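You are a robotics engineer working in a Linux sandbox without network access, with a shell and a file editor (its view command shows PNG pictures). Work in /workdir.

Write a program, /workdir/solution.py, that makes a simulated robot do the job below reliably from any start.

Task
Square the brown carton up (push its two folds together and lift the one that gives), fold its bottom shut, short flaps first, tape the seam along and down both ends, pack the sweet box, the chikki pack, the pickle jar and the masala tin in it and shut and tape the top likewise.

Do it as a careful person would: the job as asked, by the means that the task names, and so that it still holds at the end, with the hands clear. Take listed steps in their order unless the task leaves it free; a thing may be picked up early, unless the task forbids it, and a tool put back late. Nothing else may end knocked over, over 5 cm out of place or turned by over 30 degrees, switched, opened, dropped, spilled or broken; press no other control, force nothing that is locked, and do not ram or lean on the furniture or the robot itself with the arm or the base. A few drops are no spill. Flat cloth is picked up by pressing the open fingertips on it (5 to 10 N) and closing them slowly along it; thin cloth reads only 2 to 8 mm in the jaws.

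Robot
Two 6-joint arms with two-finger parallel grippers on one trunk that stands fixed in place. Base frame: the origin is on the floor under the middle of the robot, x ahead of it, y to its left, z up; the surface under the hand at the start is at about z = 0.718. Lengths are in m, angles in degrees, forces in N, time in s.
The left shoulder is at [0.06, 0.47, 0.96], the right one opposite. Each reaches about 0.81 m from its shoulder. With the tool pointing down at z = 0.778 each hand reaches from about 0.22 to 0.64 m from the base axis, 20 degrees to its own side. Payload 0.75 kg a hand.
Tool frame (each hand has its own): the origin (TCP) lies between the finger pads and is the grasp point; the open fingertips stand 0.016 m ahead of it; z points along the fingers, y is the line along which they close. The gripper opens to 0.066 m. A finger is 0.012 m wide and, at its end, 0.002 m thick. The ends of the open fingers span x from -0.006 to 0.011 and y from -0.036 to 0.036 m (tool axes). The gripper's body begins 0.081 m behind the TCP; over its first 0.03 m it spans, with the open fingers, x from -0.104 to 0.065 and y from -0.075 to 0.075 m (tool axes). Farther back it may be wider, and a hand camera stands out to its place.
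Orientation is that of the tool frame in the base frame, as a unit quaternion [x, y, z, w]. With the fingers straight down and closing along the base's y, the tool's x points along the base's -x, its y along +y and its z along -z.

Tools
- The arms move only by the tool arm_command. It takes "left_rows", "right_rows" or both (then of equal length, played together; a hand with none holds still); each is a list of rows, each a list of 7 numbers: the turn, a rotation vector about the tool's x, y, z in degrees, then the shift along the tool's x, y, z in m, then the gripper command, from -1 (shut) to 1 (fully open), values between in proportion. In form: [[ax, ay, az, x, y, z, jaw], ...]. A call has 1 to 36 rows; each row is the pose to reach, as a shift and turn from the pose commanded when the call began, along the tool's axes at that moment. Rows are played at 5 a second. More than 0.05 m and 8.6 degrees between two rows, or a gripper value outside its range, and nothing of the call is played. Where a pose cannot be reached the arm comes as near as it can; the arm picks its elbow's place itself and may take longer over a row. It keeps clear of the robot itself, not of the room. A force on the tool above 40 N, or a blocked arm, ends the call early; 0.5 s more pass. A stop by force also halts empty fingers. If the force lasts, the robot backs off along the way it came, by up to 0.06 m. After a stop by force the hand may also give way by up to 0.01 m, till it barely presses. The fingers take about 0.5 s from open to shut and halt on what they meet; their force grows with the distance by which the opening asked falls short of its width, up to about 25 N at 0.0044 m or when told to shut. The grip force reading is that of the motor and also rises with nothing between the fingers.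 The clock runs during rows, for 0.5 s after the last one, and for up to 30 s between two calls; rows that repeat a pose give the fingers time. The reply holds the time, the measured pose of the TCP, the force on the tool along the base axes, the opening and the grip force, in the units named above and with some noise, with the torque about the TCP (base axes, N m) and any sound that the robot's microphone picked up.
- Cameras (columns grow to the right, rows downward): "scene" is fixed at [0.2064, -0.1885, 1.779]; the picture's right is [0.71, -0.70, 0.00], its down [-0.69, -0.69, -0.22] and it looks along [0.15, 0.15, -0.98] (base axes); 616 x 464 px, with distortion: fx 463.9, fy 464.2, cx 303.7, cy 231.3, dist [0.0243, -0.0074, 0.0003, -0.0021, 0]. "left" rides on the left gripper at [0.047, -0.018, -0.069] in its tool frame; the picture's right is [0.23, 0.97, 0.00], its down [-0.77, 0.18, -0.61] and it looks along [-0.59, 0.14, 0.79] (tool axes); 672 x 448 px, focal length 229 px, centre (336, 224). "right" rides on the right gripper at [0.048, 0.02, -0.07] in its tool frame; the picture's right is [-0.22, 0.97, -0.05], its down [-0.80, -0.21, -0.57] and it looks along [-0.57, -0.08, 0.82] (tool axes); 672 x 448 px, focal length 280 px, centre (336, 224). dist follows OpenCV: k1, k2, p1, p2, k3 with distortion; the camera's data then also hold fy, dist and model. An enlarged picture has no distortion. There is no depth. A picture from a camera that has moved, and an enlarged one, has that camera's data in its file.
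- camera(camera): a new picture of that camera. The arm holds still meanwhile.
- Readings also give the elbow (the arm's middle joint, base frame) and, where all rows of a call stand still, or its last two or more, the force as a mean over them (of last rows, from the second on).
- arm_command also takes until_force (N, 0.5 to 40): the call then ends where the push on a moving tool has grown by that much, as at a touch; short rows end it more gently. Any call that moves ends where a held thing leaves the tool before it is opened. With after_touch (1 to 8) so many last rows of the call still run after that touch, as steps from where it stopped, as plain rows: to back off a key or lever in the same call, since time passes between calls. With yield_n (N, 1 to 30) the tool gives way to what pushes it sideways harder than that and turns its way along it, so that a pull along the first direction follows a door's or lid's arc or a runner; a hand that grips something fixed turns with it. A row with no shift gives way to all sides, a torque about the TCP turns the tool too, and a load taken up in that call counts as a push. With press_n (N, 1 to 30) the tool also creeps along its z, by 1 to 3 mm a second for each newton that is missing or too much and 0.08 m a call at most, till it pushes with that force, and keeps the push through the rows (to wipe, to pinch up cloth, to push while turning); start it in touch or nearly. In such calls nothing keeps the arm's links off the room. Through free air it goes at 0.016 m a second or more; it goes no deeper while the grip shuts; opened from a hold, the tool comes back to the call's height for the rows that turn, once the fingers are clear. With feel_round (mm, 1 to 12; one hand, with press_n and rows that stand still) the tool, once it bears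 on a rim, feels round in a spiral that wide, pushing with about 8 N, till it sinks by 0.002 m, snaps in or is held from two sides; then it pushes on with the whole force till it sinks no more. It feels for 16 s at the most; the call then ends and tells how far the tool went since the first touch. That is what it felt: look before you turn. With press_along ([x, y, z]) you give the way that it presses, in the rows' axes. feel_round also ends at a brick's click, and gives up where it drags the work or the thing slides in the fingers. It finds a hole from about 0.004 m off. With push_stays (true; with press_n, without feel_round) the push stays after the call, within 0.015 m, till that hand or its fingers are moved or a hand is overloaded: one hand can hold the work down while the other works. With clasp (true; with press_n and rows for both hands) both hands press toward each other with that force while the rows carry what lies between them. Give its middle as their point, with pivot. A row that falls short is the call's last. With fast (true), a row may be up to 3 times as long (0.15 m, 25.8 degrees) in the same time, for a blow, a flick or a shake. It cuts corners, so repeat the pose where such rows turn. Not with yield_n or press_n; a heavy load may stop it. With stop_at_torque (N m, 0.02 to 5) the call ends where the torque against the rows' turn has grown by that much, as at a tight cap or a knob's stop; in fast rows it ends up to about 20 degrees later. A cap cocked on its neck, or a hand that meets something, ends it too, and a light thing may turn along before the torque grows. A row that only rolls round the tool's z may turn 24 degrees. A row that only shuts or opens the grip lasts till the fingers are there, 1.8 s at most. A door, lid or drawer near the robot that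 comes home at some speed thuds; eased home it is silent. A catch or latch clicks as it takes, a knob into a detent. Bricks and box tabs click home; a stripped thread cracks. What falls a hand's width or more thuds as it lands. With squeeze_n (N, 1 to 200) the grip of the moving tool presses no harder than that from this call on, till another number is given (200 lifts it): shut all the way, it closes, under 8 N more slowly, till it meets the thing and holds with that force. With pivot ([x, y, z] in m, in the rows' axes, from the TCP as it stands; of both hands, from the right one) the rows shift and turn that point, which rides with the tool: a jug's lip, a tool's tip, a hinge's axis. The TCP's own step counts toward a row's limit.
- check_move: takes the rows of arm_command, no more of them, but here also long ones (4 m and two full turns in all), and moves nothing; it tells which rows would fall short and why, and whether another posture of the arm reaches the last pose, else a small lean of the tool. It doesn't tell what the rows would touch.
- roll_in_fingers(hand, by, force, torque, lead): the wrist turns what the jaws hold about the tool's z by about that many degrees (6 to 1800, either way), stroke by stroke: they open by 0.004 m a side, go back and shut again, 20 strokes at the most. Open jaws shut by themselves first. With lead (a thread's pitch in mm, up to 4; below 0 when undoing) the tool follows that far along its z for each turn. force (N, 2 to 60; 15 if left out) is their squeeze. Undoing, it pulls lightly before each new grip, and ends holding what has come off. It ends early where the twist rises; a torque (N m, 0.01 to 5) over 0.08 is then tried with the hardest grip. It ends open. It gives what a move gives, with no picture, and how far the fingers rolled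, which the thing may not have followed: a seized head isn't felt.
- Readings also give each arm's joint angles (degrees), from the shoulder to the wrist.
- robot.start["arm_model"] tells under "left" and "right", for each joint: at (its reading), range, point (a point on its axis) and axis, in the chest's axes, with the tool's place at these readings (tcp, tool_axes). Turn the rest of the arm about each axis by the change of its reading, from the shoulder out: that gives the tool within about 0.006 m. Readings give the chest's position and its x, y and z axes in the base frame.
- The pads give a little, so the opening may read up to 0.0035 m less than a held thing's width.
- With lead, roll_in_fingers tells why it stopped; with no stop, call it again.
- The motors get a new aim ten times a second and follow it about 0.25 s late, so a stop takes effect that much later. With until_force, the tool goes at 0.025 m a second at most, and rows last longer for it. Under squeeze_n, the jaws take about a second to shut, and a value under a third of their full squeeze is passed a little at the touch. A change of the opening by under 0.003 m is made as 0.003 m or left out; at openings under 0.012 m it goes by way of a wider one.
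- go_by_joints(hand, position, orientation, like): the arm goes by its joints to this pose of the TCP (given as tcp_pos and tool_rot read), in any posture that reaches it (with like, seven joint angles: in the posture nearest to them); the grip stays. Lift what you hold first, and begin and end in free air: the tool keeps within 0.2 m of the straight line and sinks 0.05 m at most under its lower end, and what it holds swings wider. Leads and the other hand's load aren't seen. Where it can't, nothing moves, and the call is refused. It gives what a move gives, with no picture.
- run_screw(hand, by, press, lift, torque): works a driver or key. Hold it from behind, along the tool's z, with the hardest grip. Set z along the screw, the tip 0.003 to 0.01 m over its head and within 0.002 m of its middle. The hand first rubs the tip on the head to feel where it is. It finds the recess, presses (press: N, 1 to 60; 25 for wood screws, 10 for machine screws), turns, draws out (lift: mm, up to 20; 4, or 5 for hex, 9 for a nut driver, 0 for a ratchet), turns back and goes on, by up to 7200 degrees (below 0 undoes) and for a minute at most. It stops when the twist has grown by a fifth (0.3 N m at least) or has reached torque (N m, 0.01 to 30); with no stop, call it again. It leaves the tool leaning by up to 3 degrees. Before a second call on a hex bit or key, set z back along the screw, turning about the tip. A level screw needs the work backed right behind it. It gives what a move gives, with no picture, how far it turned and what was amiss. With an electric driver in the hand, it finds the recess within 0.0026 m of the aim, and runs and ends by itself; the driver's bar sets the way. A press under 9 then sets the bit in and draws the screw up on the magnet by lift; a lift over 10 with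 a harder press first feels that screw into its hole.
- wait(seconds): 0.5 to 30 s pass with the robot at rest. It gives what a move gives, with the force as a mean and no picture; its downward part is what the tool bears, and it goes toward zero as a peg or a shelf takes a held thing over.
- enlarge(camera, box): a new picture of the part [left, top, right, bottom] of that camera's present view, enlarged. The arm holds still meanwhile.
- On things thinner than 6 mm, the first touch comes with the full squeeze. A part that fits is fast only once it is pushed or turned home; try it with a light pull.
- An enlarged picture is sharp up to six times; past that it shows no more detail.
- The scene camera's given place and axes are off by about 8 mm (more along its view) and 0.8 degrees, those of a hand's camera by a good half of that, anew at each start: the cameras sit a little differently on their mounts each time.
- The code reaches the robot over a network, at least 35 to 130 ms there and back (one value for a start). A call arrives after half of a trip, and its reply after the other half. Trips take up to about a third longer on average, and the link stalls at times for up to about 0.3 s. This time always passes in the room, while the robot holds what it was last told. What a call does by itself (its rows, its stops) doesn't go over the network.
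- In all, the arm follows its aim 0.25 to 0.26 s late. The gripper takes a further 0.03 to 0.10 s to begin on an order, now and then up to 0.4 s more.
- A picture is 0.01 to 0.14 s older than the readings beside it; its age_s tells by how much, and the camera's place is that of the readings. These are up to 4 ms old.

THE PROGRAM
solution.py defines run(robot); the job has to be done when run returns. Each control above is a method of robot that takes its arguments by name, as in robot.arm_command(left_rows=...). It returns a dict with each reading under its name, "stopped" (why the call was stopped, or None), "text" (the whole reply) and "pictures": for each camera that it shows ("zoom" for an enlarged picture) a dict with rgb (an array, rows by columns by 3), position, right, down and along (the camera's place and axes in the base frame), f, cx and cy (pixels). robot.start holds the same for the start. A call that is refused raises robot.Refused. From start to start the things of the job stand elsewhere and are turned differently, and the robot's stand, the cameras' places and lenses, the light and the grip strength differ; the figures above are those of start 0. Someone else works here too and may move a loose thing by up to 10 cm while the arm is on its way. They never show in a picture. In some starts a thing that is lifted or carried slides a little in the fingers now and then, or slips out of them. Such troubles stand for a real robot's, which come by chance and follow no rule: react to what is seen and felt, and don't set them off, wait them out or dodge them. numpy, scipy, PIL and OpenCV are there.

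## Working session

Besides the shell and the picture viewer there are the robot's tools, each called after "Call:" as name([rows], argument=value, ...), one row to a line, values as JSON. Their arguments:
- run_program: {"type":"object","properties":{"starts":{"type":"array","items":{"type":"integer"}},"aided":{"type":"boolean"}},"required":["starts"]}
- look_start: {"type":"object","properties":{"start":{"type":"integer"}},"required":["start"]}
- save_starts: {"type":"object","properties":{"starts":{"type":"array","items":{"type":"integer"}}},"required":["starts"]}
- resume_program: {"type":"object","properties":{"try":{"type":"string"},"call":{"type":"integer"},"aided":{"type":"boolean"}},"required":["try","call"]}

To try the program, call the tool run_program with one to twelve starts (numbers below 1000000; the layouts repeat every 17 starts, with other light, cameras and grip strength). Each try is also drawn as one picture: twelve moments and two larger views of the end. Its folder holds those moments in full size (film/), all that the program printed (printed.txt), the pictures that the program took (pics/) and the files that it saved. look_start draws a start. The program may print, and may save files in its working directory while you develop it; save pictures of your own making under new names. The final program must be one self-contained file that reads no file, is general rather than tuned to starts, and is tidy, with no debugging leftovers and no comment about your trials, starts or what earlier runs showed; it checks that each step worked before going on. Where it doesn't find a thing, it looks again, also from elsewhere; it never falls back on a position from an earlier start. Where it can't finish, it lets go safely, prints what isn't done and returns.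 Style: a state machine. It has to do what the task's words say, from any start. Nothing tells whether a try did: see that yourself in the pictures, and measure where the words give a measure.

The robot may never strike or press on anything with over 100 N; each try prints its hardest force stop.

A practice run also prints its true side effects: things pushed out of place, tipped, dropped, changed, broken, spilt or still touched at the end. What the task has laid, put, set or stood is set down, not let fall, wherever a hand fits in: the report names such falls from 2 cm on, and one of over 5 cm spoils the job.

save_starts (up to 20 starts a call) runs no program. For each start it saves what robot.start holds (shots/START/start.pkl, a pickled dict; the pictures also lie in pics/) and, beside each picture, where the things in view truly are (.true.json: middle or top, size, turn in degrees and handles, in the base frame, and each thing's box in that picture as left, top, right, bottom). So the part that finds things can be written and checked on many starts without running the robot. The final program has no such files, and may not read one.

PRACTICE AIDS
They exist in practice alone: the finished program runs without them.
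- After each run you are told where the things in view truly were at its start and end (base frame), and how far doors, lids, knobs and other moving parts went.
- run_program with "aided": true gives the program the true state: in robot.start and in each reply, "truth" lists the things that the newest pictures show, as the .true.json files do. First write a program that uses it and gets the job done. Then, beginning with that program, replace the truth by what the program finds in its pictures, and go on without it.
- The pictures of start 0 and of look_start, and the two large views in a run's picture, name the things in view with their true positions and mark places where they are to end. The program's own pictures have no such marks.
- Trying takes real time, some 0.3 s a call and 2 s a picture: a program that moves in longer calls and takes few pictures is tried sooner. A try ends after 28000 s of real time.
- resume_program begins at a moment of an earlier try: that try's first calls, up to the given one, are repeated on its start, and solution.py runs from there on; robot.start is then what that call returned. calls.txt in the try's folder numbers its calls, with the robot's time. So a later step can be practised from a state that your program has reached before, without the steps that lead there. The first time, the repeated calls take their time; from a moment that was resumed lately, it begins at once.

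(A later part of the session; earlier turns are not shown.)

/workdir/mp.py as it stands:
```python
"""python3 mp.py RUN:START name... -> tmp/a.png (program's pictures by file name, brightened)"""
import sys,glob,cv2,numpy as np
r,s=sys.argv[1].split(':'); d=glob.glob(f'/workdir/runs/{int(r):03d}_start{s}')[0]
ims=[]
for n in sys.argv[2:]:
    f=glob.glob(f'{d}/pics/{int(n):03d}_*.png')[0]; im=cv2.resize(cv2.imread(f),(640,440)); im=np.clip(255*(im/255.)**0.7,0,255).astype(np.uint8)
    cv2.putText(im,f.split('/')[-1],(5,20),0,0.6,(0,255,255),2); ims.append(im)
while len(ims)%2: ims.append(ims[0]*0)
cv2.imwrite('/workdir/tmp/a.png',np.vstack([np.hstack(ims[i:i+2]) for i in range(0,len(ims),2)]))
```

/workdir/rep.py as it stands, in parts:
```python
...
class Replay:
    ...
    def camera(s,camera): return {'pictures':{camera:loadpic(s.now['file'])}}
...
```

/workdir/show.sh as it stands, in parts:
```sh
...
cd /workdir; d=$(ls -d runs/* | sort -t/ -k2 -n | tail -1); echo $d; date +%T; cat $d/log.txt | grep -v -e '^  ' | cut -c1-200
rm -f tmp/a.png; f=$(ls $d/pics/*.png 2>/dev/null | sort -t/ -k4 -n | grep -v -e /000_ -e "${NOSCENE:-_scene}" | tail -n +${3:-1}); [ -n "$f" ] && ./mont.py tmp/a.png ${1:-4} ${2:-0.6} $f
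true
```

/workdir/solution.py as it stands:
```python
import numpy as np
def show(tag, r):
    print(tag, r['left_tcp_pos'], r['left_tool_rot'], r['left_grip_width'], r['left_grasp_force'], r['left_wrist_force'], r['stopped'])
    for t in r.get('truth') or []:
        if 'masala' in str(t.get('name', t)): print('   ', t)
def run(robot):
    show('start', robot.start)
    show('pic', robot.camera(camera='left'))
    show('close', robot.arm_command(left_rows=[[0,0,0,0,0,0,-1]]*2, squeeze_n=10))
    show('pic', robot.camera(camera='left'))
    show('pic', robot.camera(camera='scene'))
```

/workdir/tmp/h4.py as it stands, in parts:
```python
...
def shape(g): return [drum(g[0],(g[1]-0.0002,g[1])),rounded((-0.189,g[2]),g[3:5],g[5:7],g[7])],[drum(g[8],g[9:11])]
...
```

Call:
resume_program(try="080_start417", call=630, aided=true)

```text
start 417: the program crashed; ended at 1124 s after 1 calls; force stops 0; side effects: carton back top is still touched; picture: runs/081_start417/film.png
truly, at the start (base frame, m): brown carton middle [0.404, -0.128, 0.723], turned -53.0 degrees; sweet box middle [0.448, 0.233, 0.741], turned 128.0 degrees; brown carton inside top [0.364, -0.158, 0.8], turned -53.0 degrees; chikki pack middle [0.581, 0.071, 0.737], turned -64.0 degrees; pickle jar middle [0.313, 0.077, 0.748], turned 162.0 degrees; masala tin middle [0.342, 0.239, 0.746], turned -35.0 degrees; brown carton left wall middle [0.382, -0.1, 0.73], turned to 2.0 degrees (shut 90.0, open 0.0); brown carton left bottom flap middle [0.311, -0.155, 0.73], turned to 0.0 degrees (shut 90.0, open 0.0); brown carton front bottom flap middle [0.329, -0.185, 0.723], turned to 0.0 degrees (shut 90.0, open 0.0); brown carton back wall middle [0.494, -0.248, 0.733], turned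 to 178.0 degrees (shut 90.0, open 0.0); brown carton left top flap middle [0.454, -0.046, 0.73], turned to 0.0 degrees (shut 90.0, open 0.0); brown carton back bottom flap middle [0.419, -0.305, 0.733], turned to 0.0 degrees (shut 90.0, open 0.0); brown carton front top flap middle [0.478, -0.072, 0.723], turned to 0.0 degrees (shut 90.0, open 0.0); brown carton back top flap middle [0.569, -0.191, 0.733], turned to 0.0 degrees (shut 90.0, open 0.0); red tape gun middle [0.356, -0.467, 0.751], turned -58.0 degrees; leaflet middle [0.768, -0.317, 0.854], turned -102.0 degrees
truly, at the end (base frame, m): brown carton middle [0.352, -0.039, 0.779], turned 160.0 degrees; sweet box middle [0.366, 0.042, 0.746], turned -111.0 degrees; brown carton inside top [0.379, 0.033, 0.729], turned 160.0 degrees; chikki pack middle [0.433, 0.014, 0.744], turned -110.0 degrees; pickle jar middle [0.388, 0.065, 0.791], turned 109.0 degrees; masala tin middle [0.563, 0.188, 0.746], turned -25.0 degrees; brown carton back top flap middle [0.412, 0.144, 0.837], turned to -86.8 degrees (shut 90.0, open 0.0); brown carton back wall middle [0.399, 0.108, 0.779], turned to 92.6 degrees (shut 90.0, open 0.0); brown carton left wall middle [0.481, -0.004, 0.779], turned to 87.4 degrees (shut 90.0, open 0.0); brown carton back bottom flap middle [0.386, 0.072, 0.724], turned to 90.3 degrees (shut 90.0, open 0.0); brown carton left bottom flap middle [0.444, 0.008, 0.727], turned to 90.0 degrees (shut 90.0, open 0.0); brown carton left top flap middle [0.481, -0.004, 0.869], turned to -0.5 degrees (shut 90.0, open 0.0); brown carton front bottom flap middle [0.365, -0.003, 0.724], turned to 90.3 degrees (shut 90.0, open 0.0); brown carton right bottom flap middle [0.307, 0.061, 0.727], turned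 to 90.0 degrees (shut 90.0, open 0.0); brown carton right wall middle [0.271, 0.073, 0.779], turned to 87.4 degrees (shut 90.0, open 0.0); brown carton right top flap middle [0.271, 0.073, 0.869], turned to 0.0 degrees (shut 90.0, open 0.0)
truly, parts that move: brown carton left wall turns from 90 (shut) to 0 (open) degrees: 2 at the start, 2 to 135 on the way, 87.4 at the end; brown carton left bottom flap turns from 90 (shut) to 0 (open) degrees: 0 at the start, 0 to 172 on the way, 90 at the end; brown carton front bottom flap turns from 90 (shut) to 0 (open) degrees: 0 at the start, -6.2 to 90.5 on the way, 90.3 at the end; brown carton back wall turns from 90 (shut) to 0 (open) degrees: 178 at the start, 45 to 178 on the way, 92.6 at the end; brown carton left top flap turns from 90 (shut) to 0 (open) degrees: 0 at the start, -0.5 to 0 on the way, -0.5 at the end; brown carton back bottom flap turns from 90 (shut) to 0 (open) degrees: 0 at the start, -7 to 90.5 on the way, 90.3 at the end; brown carton front top flap turns from 90 (shut) to 0 (open) degrees: 0 at the start, -151.6 to 2.8 on the way, -78.4 at the end; brown carton back top flap turns from 90 (shut) to 0 (open) degrees: 0 at the start, -150.2 to 2.2 on the way, -86.8 at the end
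start [0.5643, 0.1885, 0.7673] [0.46, 0.883, -0.053, 0.08] 0.0656 0.0 [-13.4, 6.5, 3.8] None
    {'name': 'masala tin', 'centre': [0.563, 0.188, 0.746], 'size': [0.049, 0.049, 0.048], 'yaw': -25.0, 'tilt': 0, 'foot_top_z': [0.722, 0.769]}
Traceback (most recent call last):
  File "solution.py", line 8, in run
    show('pic', robot.camera(camera='left'))
    ~~~~^^^^^^^^^^^^^^^^^^^^^^^^^^^^^^^^^^^^
  File "solution.py", line 3, in show
    print(tag, r['left_tcp_pos'], r['left_tool_rot'], r['left_grip_width'], r['left_grasp_force'], r['left_wrist_force'], r['stopped'])
               ~^^^^^^^^^^^^^^^^
KeyError: 'left_tcp_pos'
```

```bash
cd /workdir && cp fallback_solution.py solution.py; ls runs/081_start417/pics
```

```text
690_left.json
690_left.png
```

View /workdir/runs/081_start417/film.png

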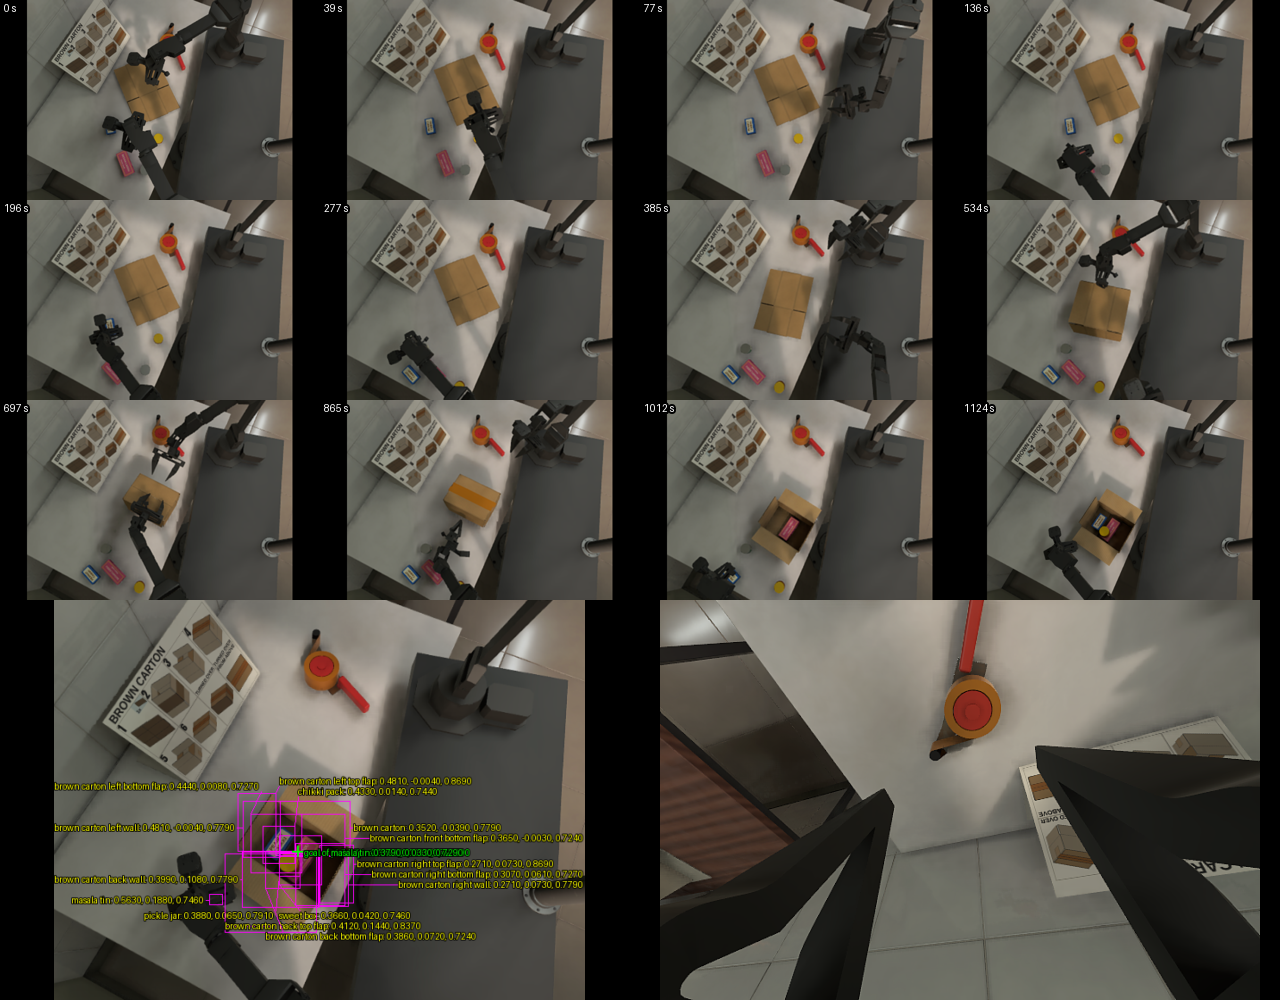

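```bash
cd /workdir && sed -n 200,246p src/job.py; sed -n '/def slot/,/def finish/p' src/job.py; sed -n 17,40p src/arms.py
```

```text
    def plan_move(self, name, zone, to_pack, skip=()):
        """A hand, a grasp and a place out of the zone, best one to pack the thing from; else a place nearer to the left hand."""
        here = self.frames[name]
        places = block(np.arange(0.24, 0.76, 0.012), np.arange(-0.1, 0.6, 0.012), (0,) if is_round(name) else range(0, 360, 30))
        frames = np.array([upright(x, y, self.body.table + self.halves[name][2], yaw) for x, y, yaw in places])
        rims = np.einsum('nij,kj->nki', frames[:, :3, :3], self.footprint(name)) + frames[:, None, :3, 3]
        free, outside, inside = (plan_at(plan, rims).min(1) for plan in (self.clear_of((name, *skip)), distance_plan(zone), self.eyes.inside))
        beside = plan_at(distance_plan(map(corners, self.open_carton)), places)
        far = np.linalg.norm(places[:, :2] - shoulder('left')[:2], axis=1)
        safe = (free > 0.025) & (inside > 0.012)
        cost = (0.1 * np.linalg.norm(places[:, :2] - here[:2, 3], axis=1) + np.maximum(far, 0.56)
                - np.minimum(free, 0.035) - np.minimum(outside, 0.02) - np.minimum(inside, 0.025))
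        nearer = far < np.linalg.norm((here[:3, 3] - shoulder('left'))[:2]) - 0.03
        goals = (('left', (outside > 0.01) & (beside > 0.05) & (far < 0.61), cost, True),
                 ('left', (outside > 0.01) & (far < 0.72) & (not to_pack), cost, False),
                 ('right', nearer, 0.5 * far + cost, False))
        for hand, allowed, order, final in goals:
            ranked = frames[safe & allowed][np.argsort(order[safe & allowed])]
            holds = [hold for hold in self.grasps(name) if self.graspable(name, hand, hold, here, skip=skip)]
            for hold in holds[::len(holds) // 10 + 1]:
                for frame in (*ranked[:40], *ranked[40::len(ranked) // 200 + 1]):
                    if is_round(name):
                        swing = heading(frame[:3, 3] - shoulder(hand)) - heading(here[:3, 3] - shoulder(hand))
                        frame = pose(frame[:3, 3], rot(EZ, swing) @ here[:3, :3])
                    if self.graspable(name, hand, hold, frame, 0.006, skip, self.open_carton * (hand == 'left' and not final)):
                        if not final or self.packing_grasp(name, frame, 0.01, skip) is not None:
                            return hand, hold, frame
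        return None

    def move_aside(self, name, zone, to_pack=False):
        """Move one of the goods out of the zone; whether there was a way to."""
        plan = self.plan_move(name, zone, to_pack)
        if plan:
            self.take(name, *plan[:2])
            self.set_down(plan[2])
        return bool(plan)

    def make_way(self, name, zone, to_pack=False):
        """Move one of the goods that keep this one from being moved; whether there was a way to."""
        others = [other for other in GOODS if other in self.frames and other != name]
        for group in [*([other] for other in others), others]:
            if plan := self.plan_move(name, zone, to_pack, group):
                needed = [drum(0.11, (0,), self.frames[name][:2, 3]), drum(0.09, (0,), plan[2][:2, 3])]
                if any(self.stands_in(other, needed) and self.move_aside(other, zone + needed) for other in group):
                    return True
        return False

    def slot(self, name):
        """The two packs lie on the bottom and the jar and tin stand on the sweet box, clear of the short flaps' swing."""
        x, y = SLOTS[name]
        return x, y, 0.005 + (2 * self.bench.halves['sweet box'][2] if is_round(name) else 0.002 * (x > 0.03))

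    def is_packed(self, name):
        """Whether the thing is seen in the carton."""
        x, y, floor = self.slot(name)
        self.body.travel('left', self.frame @ placed(np.column_stack([EY, EX, -EZ]), TIP, (x / 2, 0.035, 0.055)))
        self.body.grip(OPEN, 'left')
        for look in (lambda: self.eyes.shot('left'), lambda: self.inspect()[0]):
            found = self.eyes.find_good(name, look(), apply(self.frame, (x, y, 0)), floor)
            if found and (np.abs(apply(inv(self.frame), found[0][:3, 3])[:2]) < (LONG / 2, WIDE / 2)).all():
                return True
        return False

    def pack(self):
        """Put the next of the goods in its place, until it is seen in the carton."""
        bench = self.bench
        if self.packing in self.unpacked and self.is_packed(self.packing):
            del bench.frames[self.packing]
            self.done.append(f'pack the {self.packing}')
        if not self.unpacked:
            return self.fold_top_shorts
        self.inspect()
        bench.seek(self.unpacked)
        bench.open_carton = self.body.things['carton']
        names, zone = [name for name in self.unpacked if not is_round(name)] or self.unpacked, list(self.carton.parts(self.body.table))
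        for name in names:
            hold = bench.packing_grasp(name, bench.frames[name])
            if hold is not None:
                self.put_in(name, hold)
            if hold is not None or bench.move_aside(name, zone, True):
                return self.pack
        if not any(bench.make_way(name, zone, True) for name in names):
            raise Trouble(f'the {names[0]} is out of reach')
        return self.pack

    def put_in(self, name, hold):
        body, bench = self.body, self.bench
        x, y, floor = self.slot(name)
        base = raised(self.frame, bench.halves[name][2] - ON_BOTTOM)

        def held_at(share, y, z):
            return base @ pose((x * share, y, z), rot(EY, -14 * (x > 0.03)) @ rot(EZ, -heading(hold[:3, 1]))) @ bench.hold

        bench.take(name, 'left', hold)
        self.packing = name
        body.travel('left', held_at(0.5, 0.04, 0.15), [held_at(1, y, floor)])
        bench.check_hold()
        body.move(left=held_at(0.75, y / 2, 0.127), settle=0.0015)
        body.move(left=[held_at(0.75, y, floor + 0.065), held_at(0.75, y, floor + 0.045), held_at(1, y, floor + 0.035)], speed=0.05, settle=0.002)
        body.move(left=held_at(1, y, floor), speed=0.025)
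        bench.release(base @ upright(x, y, floor, -90), min(body['left'].width + 0.008, OPEN))
        body.move(left=held_at(1, y, floor + 0.03), speed=0.04)
        body.move(left=[held_at(0.75, y, floor + 0.045), held_at(0.75, y / 2, 0.127), held_at(0.5, 0.04, 0.15)])

    # -- ending

    def finish(self):
def twist(p):
    return pose(p[:3], cv2.Rodrigues(np.radians(p[3:6]))[0])


def hand_balls(width):
    """Balls (x, y, z, radius) that fill the gripper, in the tool's axes."""
    balls = [(0.054, 0, -0.082, 0.017), (0.03, 0, -0.09, 0.012), (-0.03, 0, -0.1, 0.016), (-0.055, 0, -0.125, 0.018),
             (-0.075, 0, -0.122, 0.026), (-0.097, 0, -0.113, 0.026), (0, 0, -0.125, 0.034), (0, 0, -0.16, 0.034)]
    balls += [(0, y, -0.092, 0.024) for y in (-0.058, -0.03, 0, 0.03, 0.058)]
    finger = [(0.004, 0.001, 0.012, 0.004), (0.004, 0.004, 0.001, 0.008), (0.003, 0.008, -0.013, 0.011),
              (0.01, 0.012, -0.03, 0.011), (-0.007, 0.012, -0.03, 0.011), (0.016, 0.016, -0.053, 0.015), (-0.015, 0.016, -0.055, 0.015)]
    return np.array(balls + [(x, s * (y + width / 2), z, r) for x, y, z, r in finger for s in (1, -1)])


def box_gap(balls, box):
    """The least distance from balls to a box, given as its pose and half sizes."""
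    d = np.abs((balls[:, :3] - box[0][:3, 3]) @ box[0][:3, :3]) - box[1]
    return (np.linalg.norm(np.maximum(d, 0), axis=1) + np.minimum(d.max(1), 0) - balls[:, 3]).min()


def ball_gap(a, b):
    return (np.linalg.norm(a[:, None, :3] - b[:, :3], axis=2) - a[:, None, 3] - b[:, 3]).min()
```

```bash
cd /workdir && python3 mp.py 81:417 690; cp tmp/a.png tmp/b.png; awk '$2>120 && $2<330' runs/080_start424/calls.txt | grep -n 'wait'; ls runs/080_start424/pics | grep -v json | sort -n | awk -F_ '$1>=60 && $1<220' | tr '\n' ' '; awk '$1>54 && $1<150 && $4!="arm_command"' runs/080_start424/calls.txt | tr '\n' ';'
```

```text
69:121 240.7 s wait
065_left.png 067_left.png 071_zoom.png 074_left.png 077_left.png 086_left.png 095_zoom.png 098_left.png 100_left.png 108_left.png 116_zoom.png 119_left.png 121_left.png 129_left.png 135_zoom.png 138_left.png 143_left.png 154_left.png 160_left.png 176_zoom.png 180_right.png 181_scene.png 185_right.png 186_scene.png 193_right.png 194_scene.png 196_zoom.png 200_zoom.png 201_left.png 202_right.png 207_zoom.png 214_zoom.png 215_left.png 216_right.png 217_zoom.png 218_left.png 219_right.png 56 131.1 s camera;59 134.1 s camera;66 149.4 s camera;74 161.4 s enlarge;76 169.2 s camera;78 171.1 s camera;85 181.9 s camera;92 195.3 s enlarge;94 200.2 s camera;96 201.8 s camera;103 211.9 s camera;109 221.4 s enlarge;111 226.5 s camera;116 231.7 s camera;121 240.7 s wait;126 247.4 s camera;131 252.9 s camera;146 281.5 s enlarge;149 287.1 s camera;
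```

View /workdir/tmp/b.png

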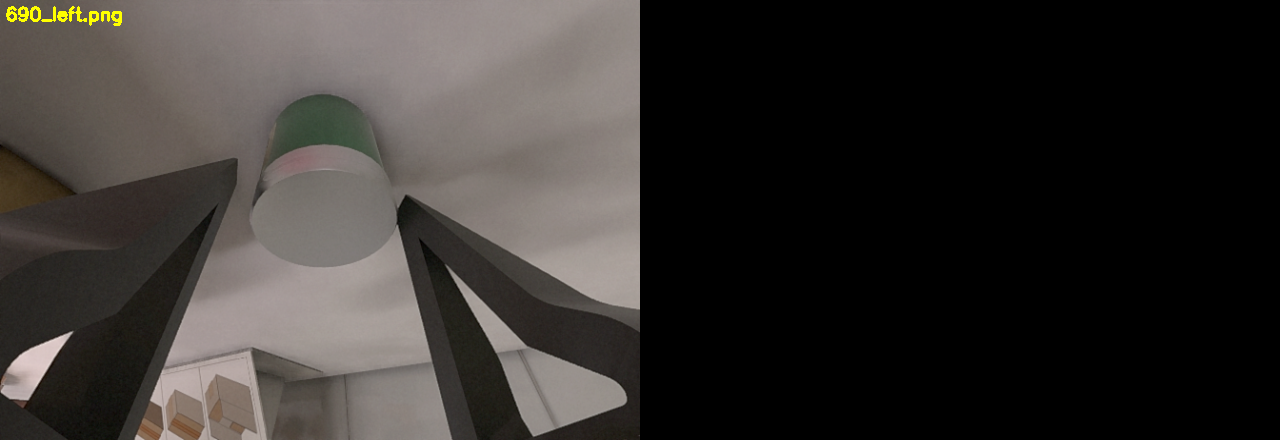

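```bash
cd /workdir && cat > solution.py <<'E'
import numpy as np
def show(tag, r):
    print(tag, [r.get('left_'+k) for k in ('tcp_pos','tool_rot','grip_width','grasp_force','wrist_force')], r.get('stopped'))
    for t in r.get('truth') or []:
        if 'masala' in str(t.get('name', t)): print('   ', t)
def run(robot):
    show('start', robot.start)
    show('close', robot.arm_command(left_rows=[[0,0,0,0,0,0,-1]]*1, squeeze_n=10))
    show('pic', robot.camera(camera='left'))
    show('close', robot.arm_command(left_rows=[[0,0,0,0,0,0,-1]]*3, squeeze_n=10))
    show('pic', robot.camera(camera='left'))
E
```

```text
(no output)
```

Call:
resume_program(try="080_start417", call=630, aided=true)

```text
start 417: the program ran to its end; ended at 1128 s after 4 calls; force stops 0; side effects: parcel masala is still touched; carton back top is still touched; picture: runs/082_start417/film.png
truly, at the start (base frame, m): brown carton middle [0.404, -0.128, 0.723], turned -53.0 degrees; sweet box middle [0.448, 0.233, 0.741], turned 128.0 degrees; brown carton inside top [0.364, -0.158, 0.8], turned -53.0 degrees; chikki pack middle [0.581, 0.071, 0.737], turned -64.0 degrees; pickle jar middle [0.313, 0.077, 0.748], turned 162.0 degrees; masala tin middle [0.342, 0.239, 0.746], turned -35.0 degrees; brown carton left wall middle [0.382, -0.1, 0.73], turned to 2.0 degrees (shut 90.0, open 0.0); brown carton left bottom flap middle [0.311, -0.155, 0.73], turned to 0.0 degrees (shut 90.0, open 0.0); brown carton front bottom flap middle [0.329, -0.185, 0.723], turned to 0.0 degrees (shut 90.0, open 0.0); brown carton back wall middle [0.494, -0.248, 0.733], turned to 178.0 degrees (shut 90.0, open 0.0); brown carton left top flap middle [0.454, -0.046, 0.73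], turned to 0.0 degrees (shut 90.0, open 0.0); brown carton back bottom flap middle [0.419, -0.305, 0.733], turned to 0.0 degrees (shut 90.0, open 0.0); brown carton front top flap middle [0.478, -0.072, 0.723], turned to 0.0 degrees (shut 90.0, open 0.0); brown carton back top flap middle [0.569, -0.191, 0.733], turned to 0.0 degrees (shut 90.0, open 0.0); red tape gun middle [0.356, -0.467, 0.751], turned -58.0 degrees; leaflet middle [0.768, -0.317, 0.854], turned -102.0 degrees
truly, at the end (base frame, m): brown carton middle [0.352, -0.039, 0.779], turned 160.0 degrees; sweet box middle [0.366, 0.042, 0.746], turned -111.0 degrees; brown carton inside top [0.379, 0.033, 0.729], turned 160.0 degrees; chikki pack middle [0.433, 0.014, 0.744], turned -110.0 degrees; pickle jar middle [0.388, 0.065, 0.791], turned 109.0 degrees; masala tin middle [0.563, 0.188, 0.746], turned -25.0 degrees; brown carton back top flap middle [0.412, 0.144, 0.837], turned to -87.2 degrees (shut 90.0, open 0.0); brown carton back wall middle [0.399, 0.108, 0.779], turned to 92.6 degrees (shut 90.0, open 0.0); brown carton left wall middle [0.481, -0.004, 0.779], turned to 87.4 degrees (shut 90.0, open 0.0); brown carton back bottom flap middle [0.386, 0.072, 0.724], turned to 90.3 degrees (shut 90.0, open 0.0); brown carton left bottom flap middle [0.444, 0.008, 0.727], turned to 90.0 degrees (shut 90.0, open 0.0); brown carton left top flap middle [0.481, -0.004, 0.869], turned to -0.5 degrees (shut 90.0, open 0.0); brown carton front bottom flap middle [0.365, -0.003, 0.724], turned to 90.3 degrees (shut 90.0, open 0.0); brown carton right bottom flap middle [0.307, 0.061, 0.727], turned to 90.0 degrees (shut 90.0, open 0.0); brown carton right wall middle [0.271, 0.073, 0.779], turned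 to 87.4 degrees (shut 90.0, open 0.0); brown carton right top flap middle [0.271, 0.073, 0.869], turned to 0.0 degrees (shut 90.0, open 0.0)
truly, parts that move: brown carton left wall turns from 90 (shut) to 0 (open) degrees: 2 at the start, 2 to 87.4 on the way, 87.4 at the end; brown carton left bottom flap turns from 90 (shut) to 0 (open) degrees: 0 at the start, 0 to 90 on the way, 90 at the end; brown carton front bottom flap turns from 90 (shut) to 0 (open) degrees: 0 at the start, 0 to 90.3 on the way, 90.3 at the end; brown carton back wall turns from 90 (shut) to 0 (open) degrees: 178 at the start, 92.6 to 178 on the way, 92.6 at the end; brown carton left top flap turns from 90 (shut) to 0 (open) degrees: 0 at the start, -0.5 to 0 on the way, -0.5 at the end; brown carton back bottom flap turns from 90 (shut) to 0 (open) degrees: 0 at the start, 0 to 90.3 on the way, 90.3 at the end; brown carton front top flap turns from 90 (shut) to 0 (open) degrees: 0 at the start, 0 to 0 on the way, 0 at the end; brown carton back top flap turns from 90 (shut) to 0 (open) degrees: 0 at the start, -87.2 to 0 on the way, -87.2 at the end
start [[0.5643, 0.1885, 0.7673], [0.46, 0.883, -0.053, 0.08], 0.0656, 0.0, [-13.4, 6.5, 3.8]] None
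    {'name': 'masala tin', 'centre': [0.563, 0.188, 0.746], 'size': [0.049, 0.049, 0.048], 'yaw': -25.0, 'tilt': 0, 'foot_top_z': [0.722, 0.769]}
close [[0.5637, 0.189, 0.7662], [0.461, 0.882, -0.056, 0.077], 0.0478, 8.9, [-10.8, 4.5, 4.5]] None
    {'name': 'masala tin', 'centre': [0.563, 0.188, 0.746], 'size': [0.049, 0.049, 0.048], 'yaw': -25.0, 'tilt': 0, 'foot_top_z': [0.722, 0.769]}
pic [None, None, None, None, None] None
    {'name': 'masala tin', 'centre': [0.563, 0.188, 0.746], 'size': [0.049, 0.049, 0.048], 'yaw': -25.0, 'tilt': 0, 'foot_top_z': [0.722, 0.769]}
close [[0.5637, 0.189, 0.7662], [0.461, 0.882, -0.056, 0.077], 0.0478, 8.0, [-11.3, 5.1, 3.9]] None
    {'name': 'masala tin', 'centre': [0.563, 0.188, 0.746], 'size': [0.049, 0.049, 0.048], 'yaw': -25.0, 'tilt': 0, 'foot_top_z': [0.722, 0.769]}
pic [None, None, None, None, None] None
    {'name': 'masala tin', 'centre': [0.563, 0.188, 0.746], 'size': [0.049, 0.049, 0.048], 'yaw': -25.0, 'tilt': 0, 'foot_top_z': [0.722, 0.769]}
```

```bash
cd /workdir && cp fallback_solution.py solution.py; ls runs/082_start417/pics; python3 mp.py 80:424 135 138 143 154; cp tmp/a.png tmp/b.png;  python3 mp.py 82:417 $(ls runs/082_start417/pics | grep png | cut -d_ -f1)
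```

```text
691_left.json
691_left.png
693_left.json
693_left.png
```

View /workdir/tmp/a.png

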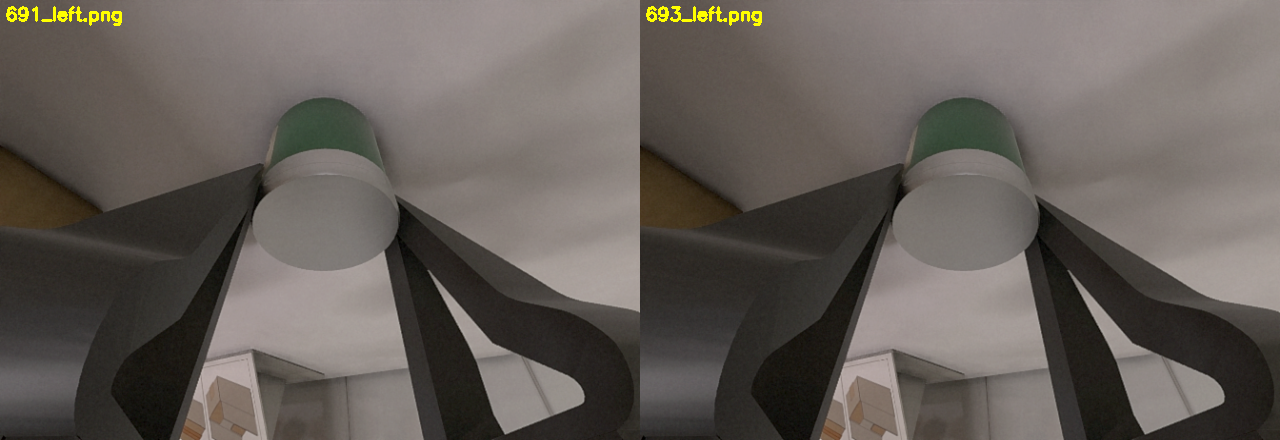

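View /workdir/tmp/b.png

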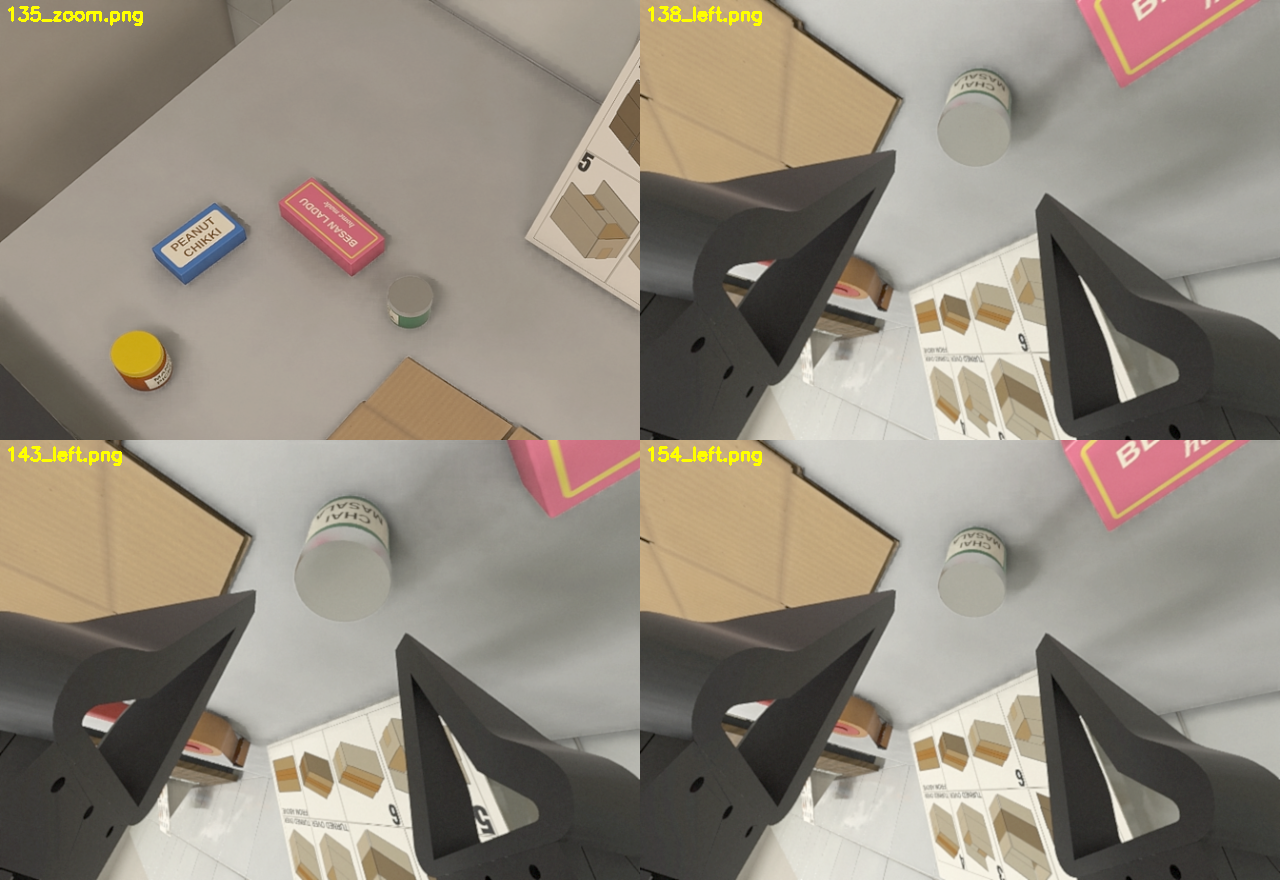

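```bash
cd /workdir && grep -n "^GOODS" -A3 src/*.py | head; sed -n '/def find_good/,$p' src/eyes.py | head -90; sed -n '/^def coloured_part/,/^def /p' src/eyes.py
```

```text
src/eyes.py:13:GOODS = {'sweet box': vec(0.12, 0.052, 0.036), 'chikki pack': vec(0.089, 0.0495, 0.028),
src/eyes.py-14-         'pickle jar': vec(0.0545, 0.0545, 0.0575), 'masala tin': vec(0.052, 0.052, 0.046)}
src/eyes.py-15-GUN_RED = [drum(0.0379, (0.0532, 0.0534)), rounded((-0.189, -0.0565), (-0.0375, -0.0152), (0.017, 0.0424), 0.0055)]
src/eyes.py-16-GUN_ROLL = drum(0.054, (0.004, 0.0538))
    def find_good(self, name, view, expected=None, floor=0.0):
        """The box round one of the goods as it stands at this height over the table; None unless most of it is in sight."""
        z = self.body.table + floor
        top = z + GOODS[name][2]
        view = copy.copy(view)
        view.hidden = view.hidden.copy()
        for part in map(corners, self.body.things['carton']):
            if part[:, 2].max() > top:
                view.hide(np.maximum(part, (-9, -9, top)), 1)
        box = self.find_coloured(name, view, z) if name in COLOURS else self.find_tin(view, expected, top)
        if box:
            lid = apply(box[0], block(*[np.linspace(-0.8, 0.8, 6)] * 2, (1,)) * box[1])
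            if sample(view.hidden, view.project(lid[None]), 1).mean() < 0.4:
                return box
        return None

    def find_coloured(self, name, view, z):
        size, member = GOODS[name], COLOURS[name](view)
        shape = coloured_part(name, size) + size[2] / 2 * EZ
        yaws, tall, slides = ((0,), 0.001, (0,)) if size[0] == size[1] else (range(0, 180, 6), 0.025, (0, -0.012, 0.012))
        votes = np.where(self.inside > -0.1, vote([view], lambda _: member / 0.7, z + shape[:, 2].min(), z + shape[:, 2].max()), np.float32(-1))
        x, y, yaw, score = best_place([(votes, shape)], yaws)
        p, share = max((fit_outline(lambda p: [([shape * p[3] * (1, 1, p[4])], inv(upright(p[0], p[1], z, p[2])) @ view.pose)],
                                    (x + slide * cosd(yaw), y + slide * sind(yaw), yaw, 1, 1), (0.01, 0.01, 6, 0.05, tall), [(view, member)], (16, 9, 5, 4))
                        for slide in slides), key=lambda fit: fit[1] - abs(fit[0][3] - 1))
        size = size * p[3] * (1, 1, p[4])
        return (upright(p[0], p[1], z + size[2] / 2, p[2]), size / 2) if share > 0.5 and score > 0.3 * (1 - share) else None

    def find_tin(self, view, expected, z):
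        """The tin's lid has the table's colour: seek a sharp ring round a plain, colourless disc."""
        cells, step = cv2.resize(FLOOR_PLAN[15:190, 100:390], None, fx=2.5, fy=2.5), CELL / 2.5
        gx, gy = np.gradient(np.log(plan_of(view, cv2.GaussianBlur(view.rgb.mean(2), (0, 0), 0.6), z, 0, cells) + 4))
        grain = (gx + 1j * gy) ** 2 / (gx * gx + gy * gy + 0.012 ** 2)
        bare = copy.copy(view)
        bare.hidden = view.hidden | (np.hypot(*tints(view)) > 0.25)
        for name in ('leaflet', 'chikki pack'):
            for box in self.body.things.get(name, ()):
                bare.hide(corners(box))
        plain = cv2.blur((1.0 - plan_of(bare, bare.hidden, z, 1, cells)) * (np.hypot(gx, gy) < 0.06), (19, 19))
        plain *= cv2.resize(self.inside[15:190, 100:390], None, fx=2.5, fy=2.5) > -0.1
        if expected is not None:
            plain *= 1 + 0.6 * (np.linalg.norm(cells - expected[:2], axis=2) < 0.015)
        round_about = np.add.outer(np.arange(-21, 22), 1j * np.arange(-21, 22)) * step
        best = (0.0,)
        for radius in np.arange(0.0225, 0.029, 0.001):
            ring = np.exp(-((np.abs(round_about) - radius) / 0.0013) ** 2)
            ring = ring / ring.sum() * np.exp(2j * np.angle(round_about))
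            score = (cv2.filter2D(grain.real, -1, ring.real) + cv2.filter2D(grain.imag, -1, ring.imag)) * plain
            best = max(best, (score.max(), radius + 0.0005, *cells.reshape(-1, 2)[score.argmax()]))
        tall = GOODS['masala tin'][2]
        return (pose((*best[2:], z - tall / 2)), vec(best[1], best[1], tall / 2)) if best[0] > 0.58 else None

    def find_held(self, hand, looks, grasp, last):
        """The tool's pose in the frame of what it holds, which may have slid and swung between the pads; or None.

        looks pairs the thing's convex parts with their colour."""
        view, mount = self.shot(hand), self.body[hand].mount
        view.hidden[:] = 0
        for part in finger_parts(self.body[hand].width):
            view.hide(apply(view.pose @ inv(mount), part))
        sights, slid = [(view, colour(view)) for _, colour in looks], inv(grasp) @ last
        p, share = max((fit_outline(lambda p: [(parts, grasp @ twist(p) @ mount) for parts, _ in looks], np.zeros(6), HOLD_SPREAD,
                                    sights, reaches, np.r_[slid[:3, 3], rotvec(slid[:3, :3])])
                        for reaches in ((12, 6, 4), (50, 30, 16, 8, 4))), key=lambda fit: fit[1])
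        return grasp @ twist(p) if share > 0.4 else None

    def find_carton(self, views, carton, free):
        """Correct the first `free` numbers of the carton's state, by the area that it covers and then by its outline."""
        table, start = self.body.table, carton.state
        sights = [(v, card_map(v)) for v in views]
        small = [cv2.resize((2 * member - 1) * (1 - v.hidden), None, fx=0.25, fy=0.25, interpolation=cv2.INTER_AREA) for v, member in sights]
        flaps = [100 if bent else 6 for bent in (carton.longs_bent, carton.shorts_bent) * 2]
        reach = vec(0.1, 0.1, 30, 40, *flaps, 25, 10, 25, 10)[:free]

        def parts(p):
            return carton.parts(table, np.r_[p, start[free:]])

        def masks(shape):
            for view, signed in zip(views, small):
                mask = np.zeros(signed.shape, np.uint8)
                for px in np.clip((view.project(shape) - 1.5) * 4, -3e4, 3e4).astype(np.int32):
                    cv2.fillConvexPoly(mask, cv2.convexHull(px), 1, cv2.LINE_8, 4)
                yield mask

        def cover(p):
            """What shows through the opening may be of any colour."""
            shape = parts(p)
            shares = [np.where(card, signed, within * np.maximum(signed, 0)).sum() / area
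                      for card, within, signed, area in zip(masks(shape), masks(shape[:4].reshape(1, -1, 3)), small, areas)]
            return sum(shares) - 0.04 * np.abs((p - start[:free]) / reach).sum()
def coloured_part(name, size):
    """The part of one of the goods that has its telling colour, about the middle of the whole."""
    if name == 'pickle jar':
        return drum(0.482, (0.27, 0.47)) * size
    return rounded(*(size[:, None] * (-0.5, 0.5)), 0.002)


def tape_contrast(view, frame, places):
```

```bash
cd /workdir && cat > fin.py <<'E'
"""python3 fin.py RUN -> tmp/a.png: per start the last zoom (top seam) and both end views"""
import sys,glob,cv2,numpy as np,os
rows=[]
for d in sorted(glob.glob(f'/workdir/runs/{int(sys.argv[1]):03d}_start*')):
    fs=sorted(glob.glob(d+'/pics/*.png'),key=lambda f:int(os.path.basename(f).split('_')[0]))
    kinds=[f.split('_')[-1][:-4] for f in fs]
    idx=[i for i in range(len(fs)-4) if kinds[i:i+5]==['zoom','left','right','left','right']]
    ims=[]
    if not idx: continue
    i=idx[-1]
    for f in (fs[i],fs[i+3],fs[i+4]):
        im=cv2.imread(f); h,w=im.shape[:2]
        im=im[int(h*.15):int(h*.85),int(w*.2):int(w*.8)] if 'zoom' in f else im[0:int(h*.65),int(w*.22):int(w*.78)]
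        im=np.clip(255*(cv2.resize(im,(230,180))/255.)**0.7,0,255).astype(np.uint8); ims.append(im)
    im=np.hstack(ims); cv2.putText(im,d.split('start')[-1],(3,16),0,0.55,(0,255,255),2); rows.append(im)
while len(rows)%2: rows.append(rows[0]*0)
cv2.imwrite('/workdir/tmp/a.png',np.vstack([np.hstack(rows[i:i+2]) for i in range(0,len(rows),2)]))
E
python3 fin.py 80
```

```text
(no output)
```

View /workdir/tmp/a.png

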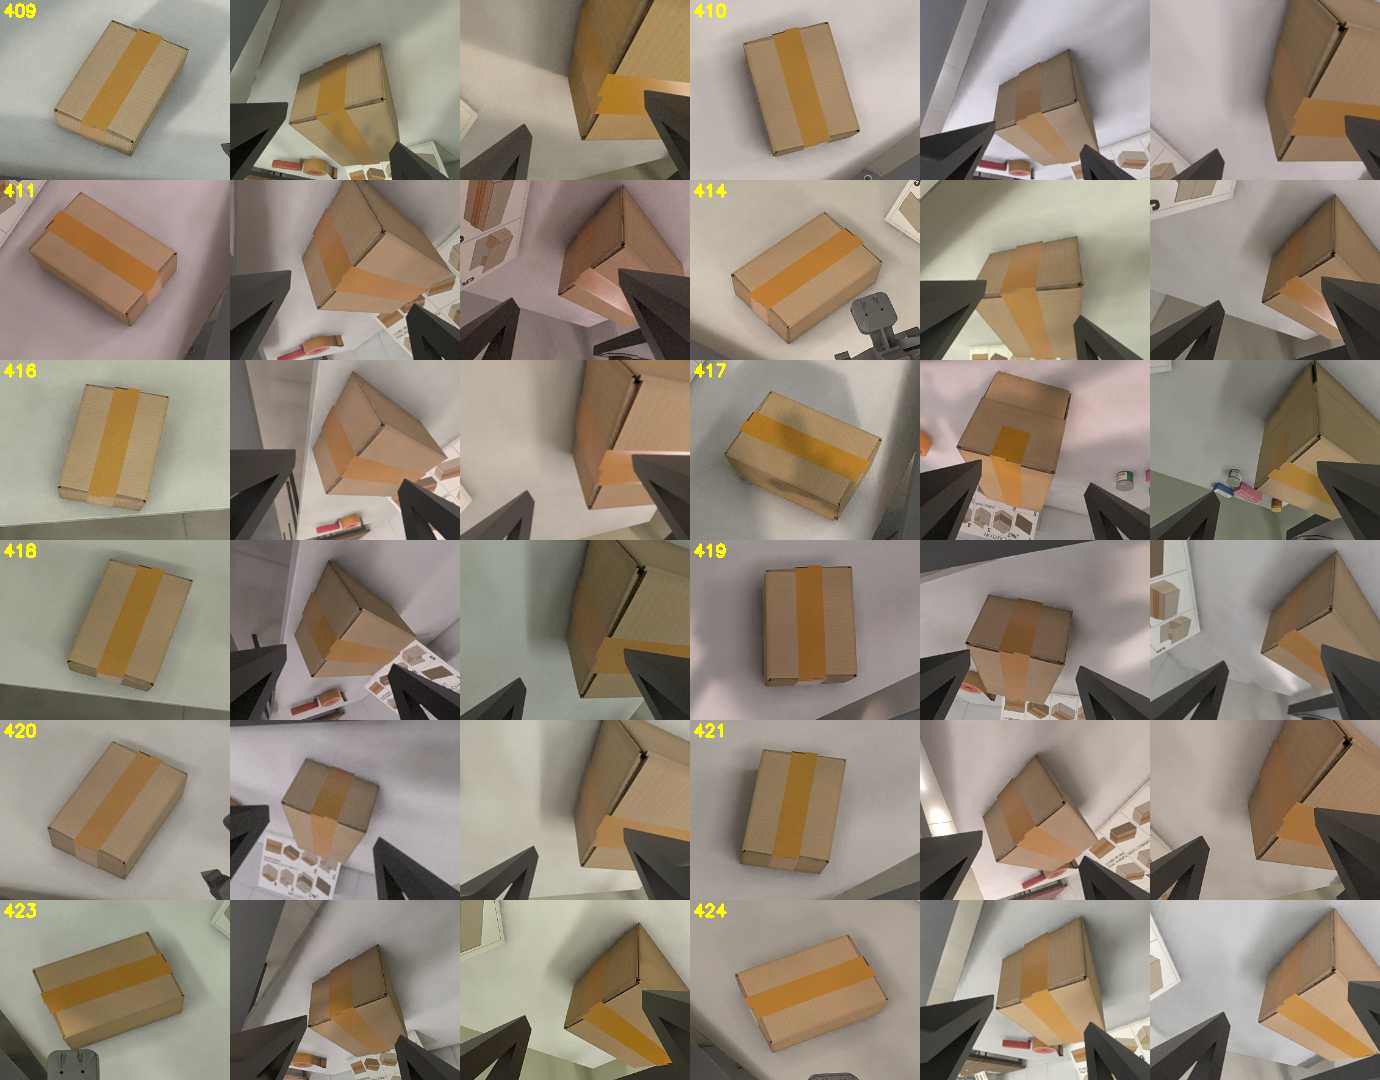

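```bash
cd /workdir && grep wait runs/080_start421/calls.txt runs/080_start416/calls.txt; ls runs/080_start421/pics | grep -v json | sort -n | tail -48 | tr '\n' ' '; sed -n 382,500p src/job.py
```

```text
runs/080_start421/calls.txt:62 133.1 s wait
runs/080_start421/calls.txt:650 1139.4 s wait
runs/080_start421/calls.txt:680 1197.4 s wait
runs/080_start416/calls.txt:691 1225.2 s wait
runs/080_start416/calls.txt:720 1283.3 s wait
655_zoom.png 670_zoom.png 671_left.png 672_right.png 675_zoom.png 691_zoom.png 692_right.png 694_right.png 695_scene.png 697_right.png 698_scene.png 715_zoom.png 716_left.png 717_right.png 721_zoom.png 731_zoom.png 732_right.png 734_right.png 735_scene.png 743_zoom.png 744_left.png 745_right.png 748_zoom.png 757_zoom.png 758_right.png 760_right.png 761_scene.png 764_right.png 765_scene.png 775_right.png 777_right.png 786_zoom.png 788_right.png 798_right.png 813_zoom.png 817_right.png 833_right.png 841_zoom.png 842_left.png 843_right.png 845_left.png 848_right.png 853_right.png 854_scene.png 857_right.png 858_scene.png 865_right.png 866_scene.png         K = self.frame
        if opening is not None:
            self.approach(opening, **{h: [K @ stance(SIDE[h], *step)[0] for step in steps] for h in HANDS})
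            steps = steps[1:]
        for step in steps:
            goals = {}
            for h in HANDS:
                T, push = stance(SIDE[h], *step)
                goals[h] = K @ T
                self.body.bear(h, K[:3, :3] @ push)
            self.body.move(**goals, speed=speed, spin=22)

    def look_round(self, count):
        """Pictures of the flat carton from postures of both arms that differ as much as can be."""
        body, views = self.body, {h: [] for h in HANDS}
        for h in HANDS:
            choice, tour = self.eyes.viewpoints(h, apply(self.frame, (WIDE / 2, 0, 0)), 0.26, 0.45, 80), [REST]
            for _ in range(count):
                tour.append(max(choice, key=lambda q: min(np.linalg.norm((q - p) * (1.5, 1.5, 1, 1, 1, 0.5)) for p in tour)))
            tour = tour[1:]
            while tour:
                body.travel(h, tour.pop(int(np.argmin([np.abs(q - body[h].goal).max() for q in tour]))))
                views[h].append(self.eyes.shot(h))
            self.eyes.park(h)
        return views

    # -- getting ready

    def survey(self):
        """Find how the arms and cameras truly stand, and where everything is."""
        body, eyes = self.body, self.eyes
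        body.things = {'unknown': [(pose((0.5, 0, 0.75)), vec(0.5, 1, 0.05)), (pose((0.82, 0, 0.85)), vec(0.2, 0.7, 0.15))]}
        eyes.park(*sorted(HANDS, key=lambda h: -abs(body[h].tool[1, 3])))
        scene = eyes.shot('scene')
        flat = eyes.find_flat(itertools.chain([scene], eyes.search(HANDS, [vec(0.42, y, body.table) for y in (-0.15, 0.1)])))
        self.carton = Carton(flat, 2.1)
        eyes.balance([scene], flat)
        views = self.look_round(8)
        for h in HANDS:
            eyes.balance(views[h], flat)
            eyes.fit_mount(h, views[h])
        flat = eyes.calibrate([scene, *views['left'], *views['right']], flat)
        body.things = {'leaflet': [eyes.find_leaflet(scene)], 'unknown': body.things['unknown'][:1]}
        for q in eyes.viewpoints('left', vec(0.45, 0.42, body.table), 0.3, 0.42, 2)[:2]:
            body.travel('left', q)
            views['left'].append(eyes.shot('left'))
        eyes.find_table([scene, *views['left'], *views['right']])
        self.expect(Carton(flat, 2.1))
        self.bench.seek(list(GOODS))
        if not self.bench.spot(GUN, scene, *views['right']):
            self.bench.seek([GUN])
        del body.things['unknown']
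        return self.clear_table

    def flat_way(self):
        """The flat carton's frames on the way to a spot that keeps off the gun and the leaflet, and the zone needed for squaring it there."""
        middle, room = pose((WIDE / 2, 0, 0)), distance_plan(map(corners, self.body.things['leaflet']))
        if self.site is None:
            sites = [upright(FLAT_SPOT[0], FLAT_SPOT[1] + left, self.body.table, FLAT_SPOT[2]) for left in np.linspace(0, 0.07, 8)]
            self.site = next((T for T in sites if not self.bench.stands_in(GUN, [apply(T, shape + 0.015 * EX) for shape in SQUARING_ZONE])), sites[4])
        for back in (0, 0.01, 0.02, 0.03, 0.04):
            way = [blend(self.frame @ middle, shifted(self.site, -back * EX) @ middle, t) @ inv(middle) for t in np.linspace(0, 1, 9)]
            swept = [apply(T @ middle, block((-0.19, 0.19), (-0.133, 0.133), (0, 0.01))) for T in way]
            if plan_at(room, rim_points(swept[2:])).min() > 0.015:
                break
        return way, swept + [apply(way[-1], shape) for shape in SQUARING_ZONE]

    def make_room(self, zone):
        """Move one thing that is in the zone or out of reach, if there is one; whether there was."""
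        bench = self.bench
        amiss = [name for name in self.unpacked if bench.stands_in(name, zone) or not bench.within_reach(name)]
        if not amiss:
            return bench.make_gun_handy(zone)
        first = self.unpacked[0]
        if bench.packing_grasp(first, bench.frames[first], -0.002, GOODS) is None and bench.move_aside(first, zone, True):
            return True
        if any(move(name, zone) for move in (bench.move_aside, bench.make_way) for name in amiss):
            return True
        raise Trouble(f'there is no way to move the {amiss[0]} aside')

    def clear_table(self):
        """Move the goods and the gun out of the way of the carton and the hands."""
        if self.make_room(STANDING_ZONE + self.flat_way()[1]):
            self.bench.seek(self.unpacked)
            return self.clear_table
        return self.slide_flat

    def slide_flat(self):
        """Slide the flat carton under the fingertips to where both hands can work on it."""
        body = self.body
        self.inspect()
        way = self.flat_way()[0]
        if self.carton.near(vec(*way[-1][:2, 3], FLAT_SPOT[2]), 0.012, 4):
            return self.calibrate

        def touch(hand, frames, spots):
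            out = unit((apply(inv(frames[4]), -shoulder(hand) + 2 * frames[4][:3, 3])) * (1, 1, 0))
            for dip, spot in itertools.product((90, 75, 60), spots):
                poses = [F @ placed(lean(out, dip), TIP_FRONT, (*spot, 0.0085 + 0.01 * spot[0])) for F in frames]
                poses = [raised(poses[0], 0.05), *poses, raised(poses[-1], 0.05)]
                if plan_at(self.eyes.inside, poses[1][:3, 3]) > 0.04 and body.can(hand, poses, ['carton']):
                    return poses
            return None

        ways = {h: touch(h, way, [(u, v) for v in (0, -0.04, 0.04, -0.09, 0.09)]) for h, u in zip(HANDS, (-0.07, 0.2))}
        if not all(ways.values()):
            shift = apply(way[-1], (WIDE / 2, 0, 0)) - apply(way[0], (WIDE / 2, 0, 0))
            ways = {'right': touch('right', [shifted(way[0], shift * t) for t in np.linspace(0, 0.7, 9)], [(WIDE / 2, 0), (WIDE / 2, 0.04)])}
            if not ways['right']:
                raise Trouble('the flat carton is out of reach')
        self.approach(OPEN, **ways)
        body.move(**{h: way[1] for h, way in ways.items()}, speed=0.04)
        for h in ways:
            body.bear(h, -3 * EZ)
        body.move(**{h: way[1:2] + way[1:-1] for h, way in ways.items()}, speed=0.05, spin=12)
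        for h in ways:
            body.bear(h)
        body.move(**{h: way[-1] for h, way in ways.items()})
        self.carton.place[:] = vec(*way[-1][:2, 3], FLAT_SPOT[2]) if len(ways) == 2 else self.carton.place + np.r_[0.7 * shift[:2], 0]
```

```bash
cd /workdir && python3 mp.py 80:421 691 715 731 743 757 786
```

```text
(no output)
```

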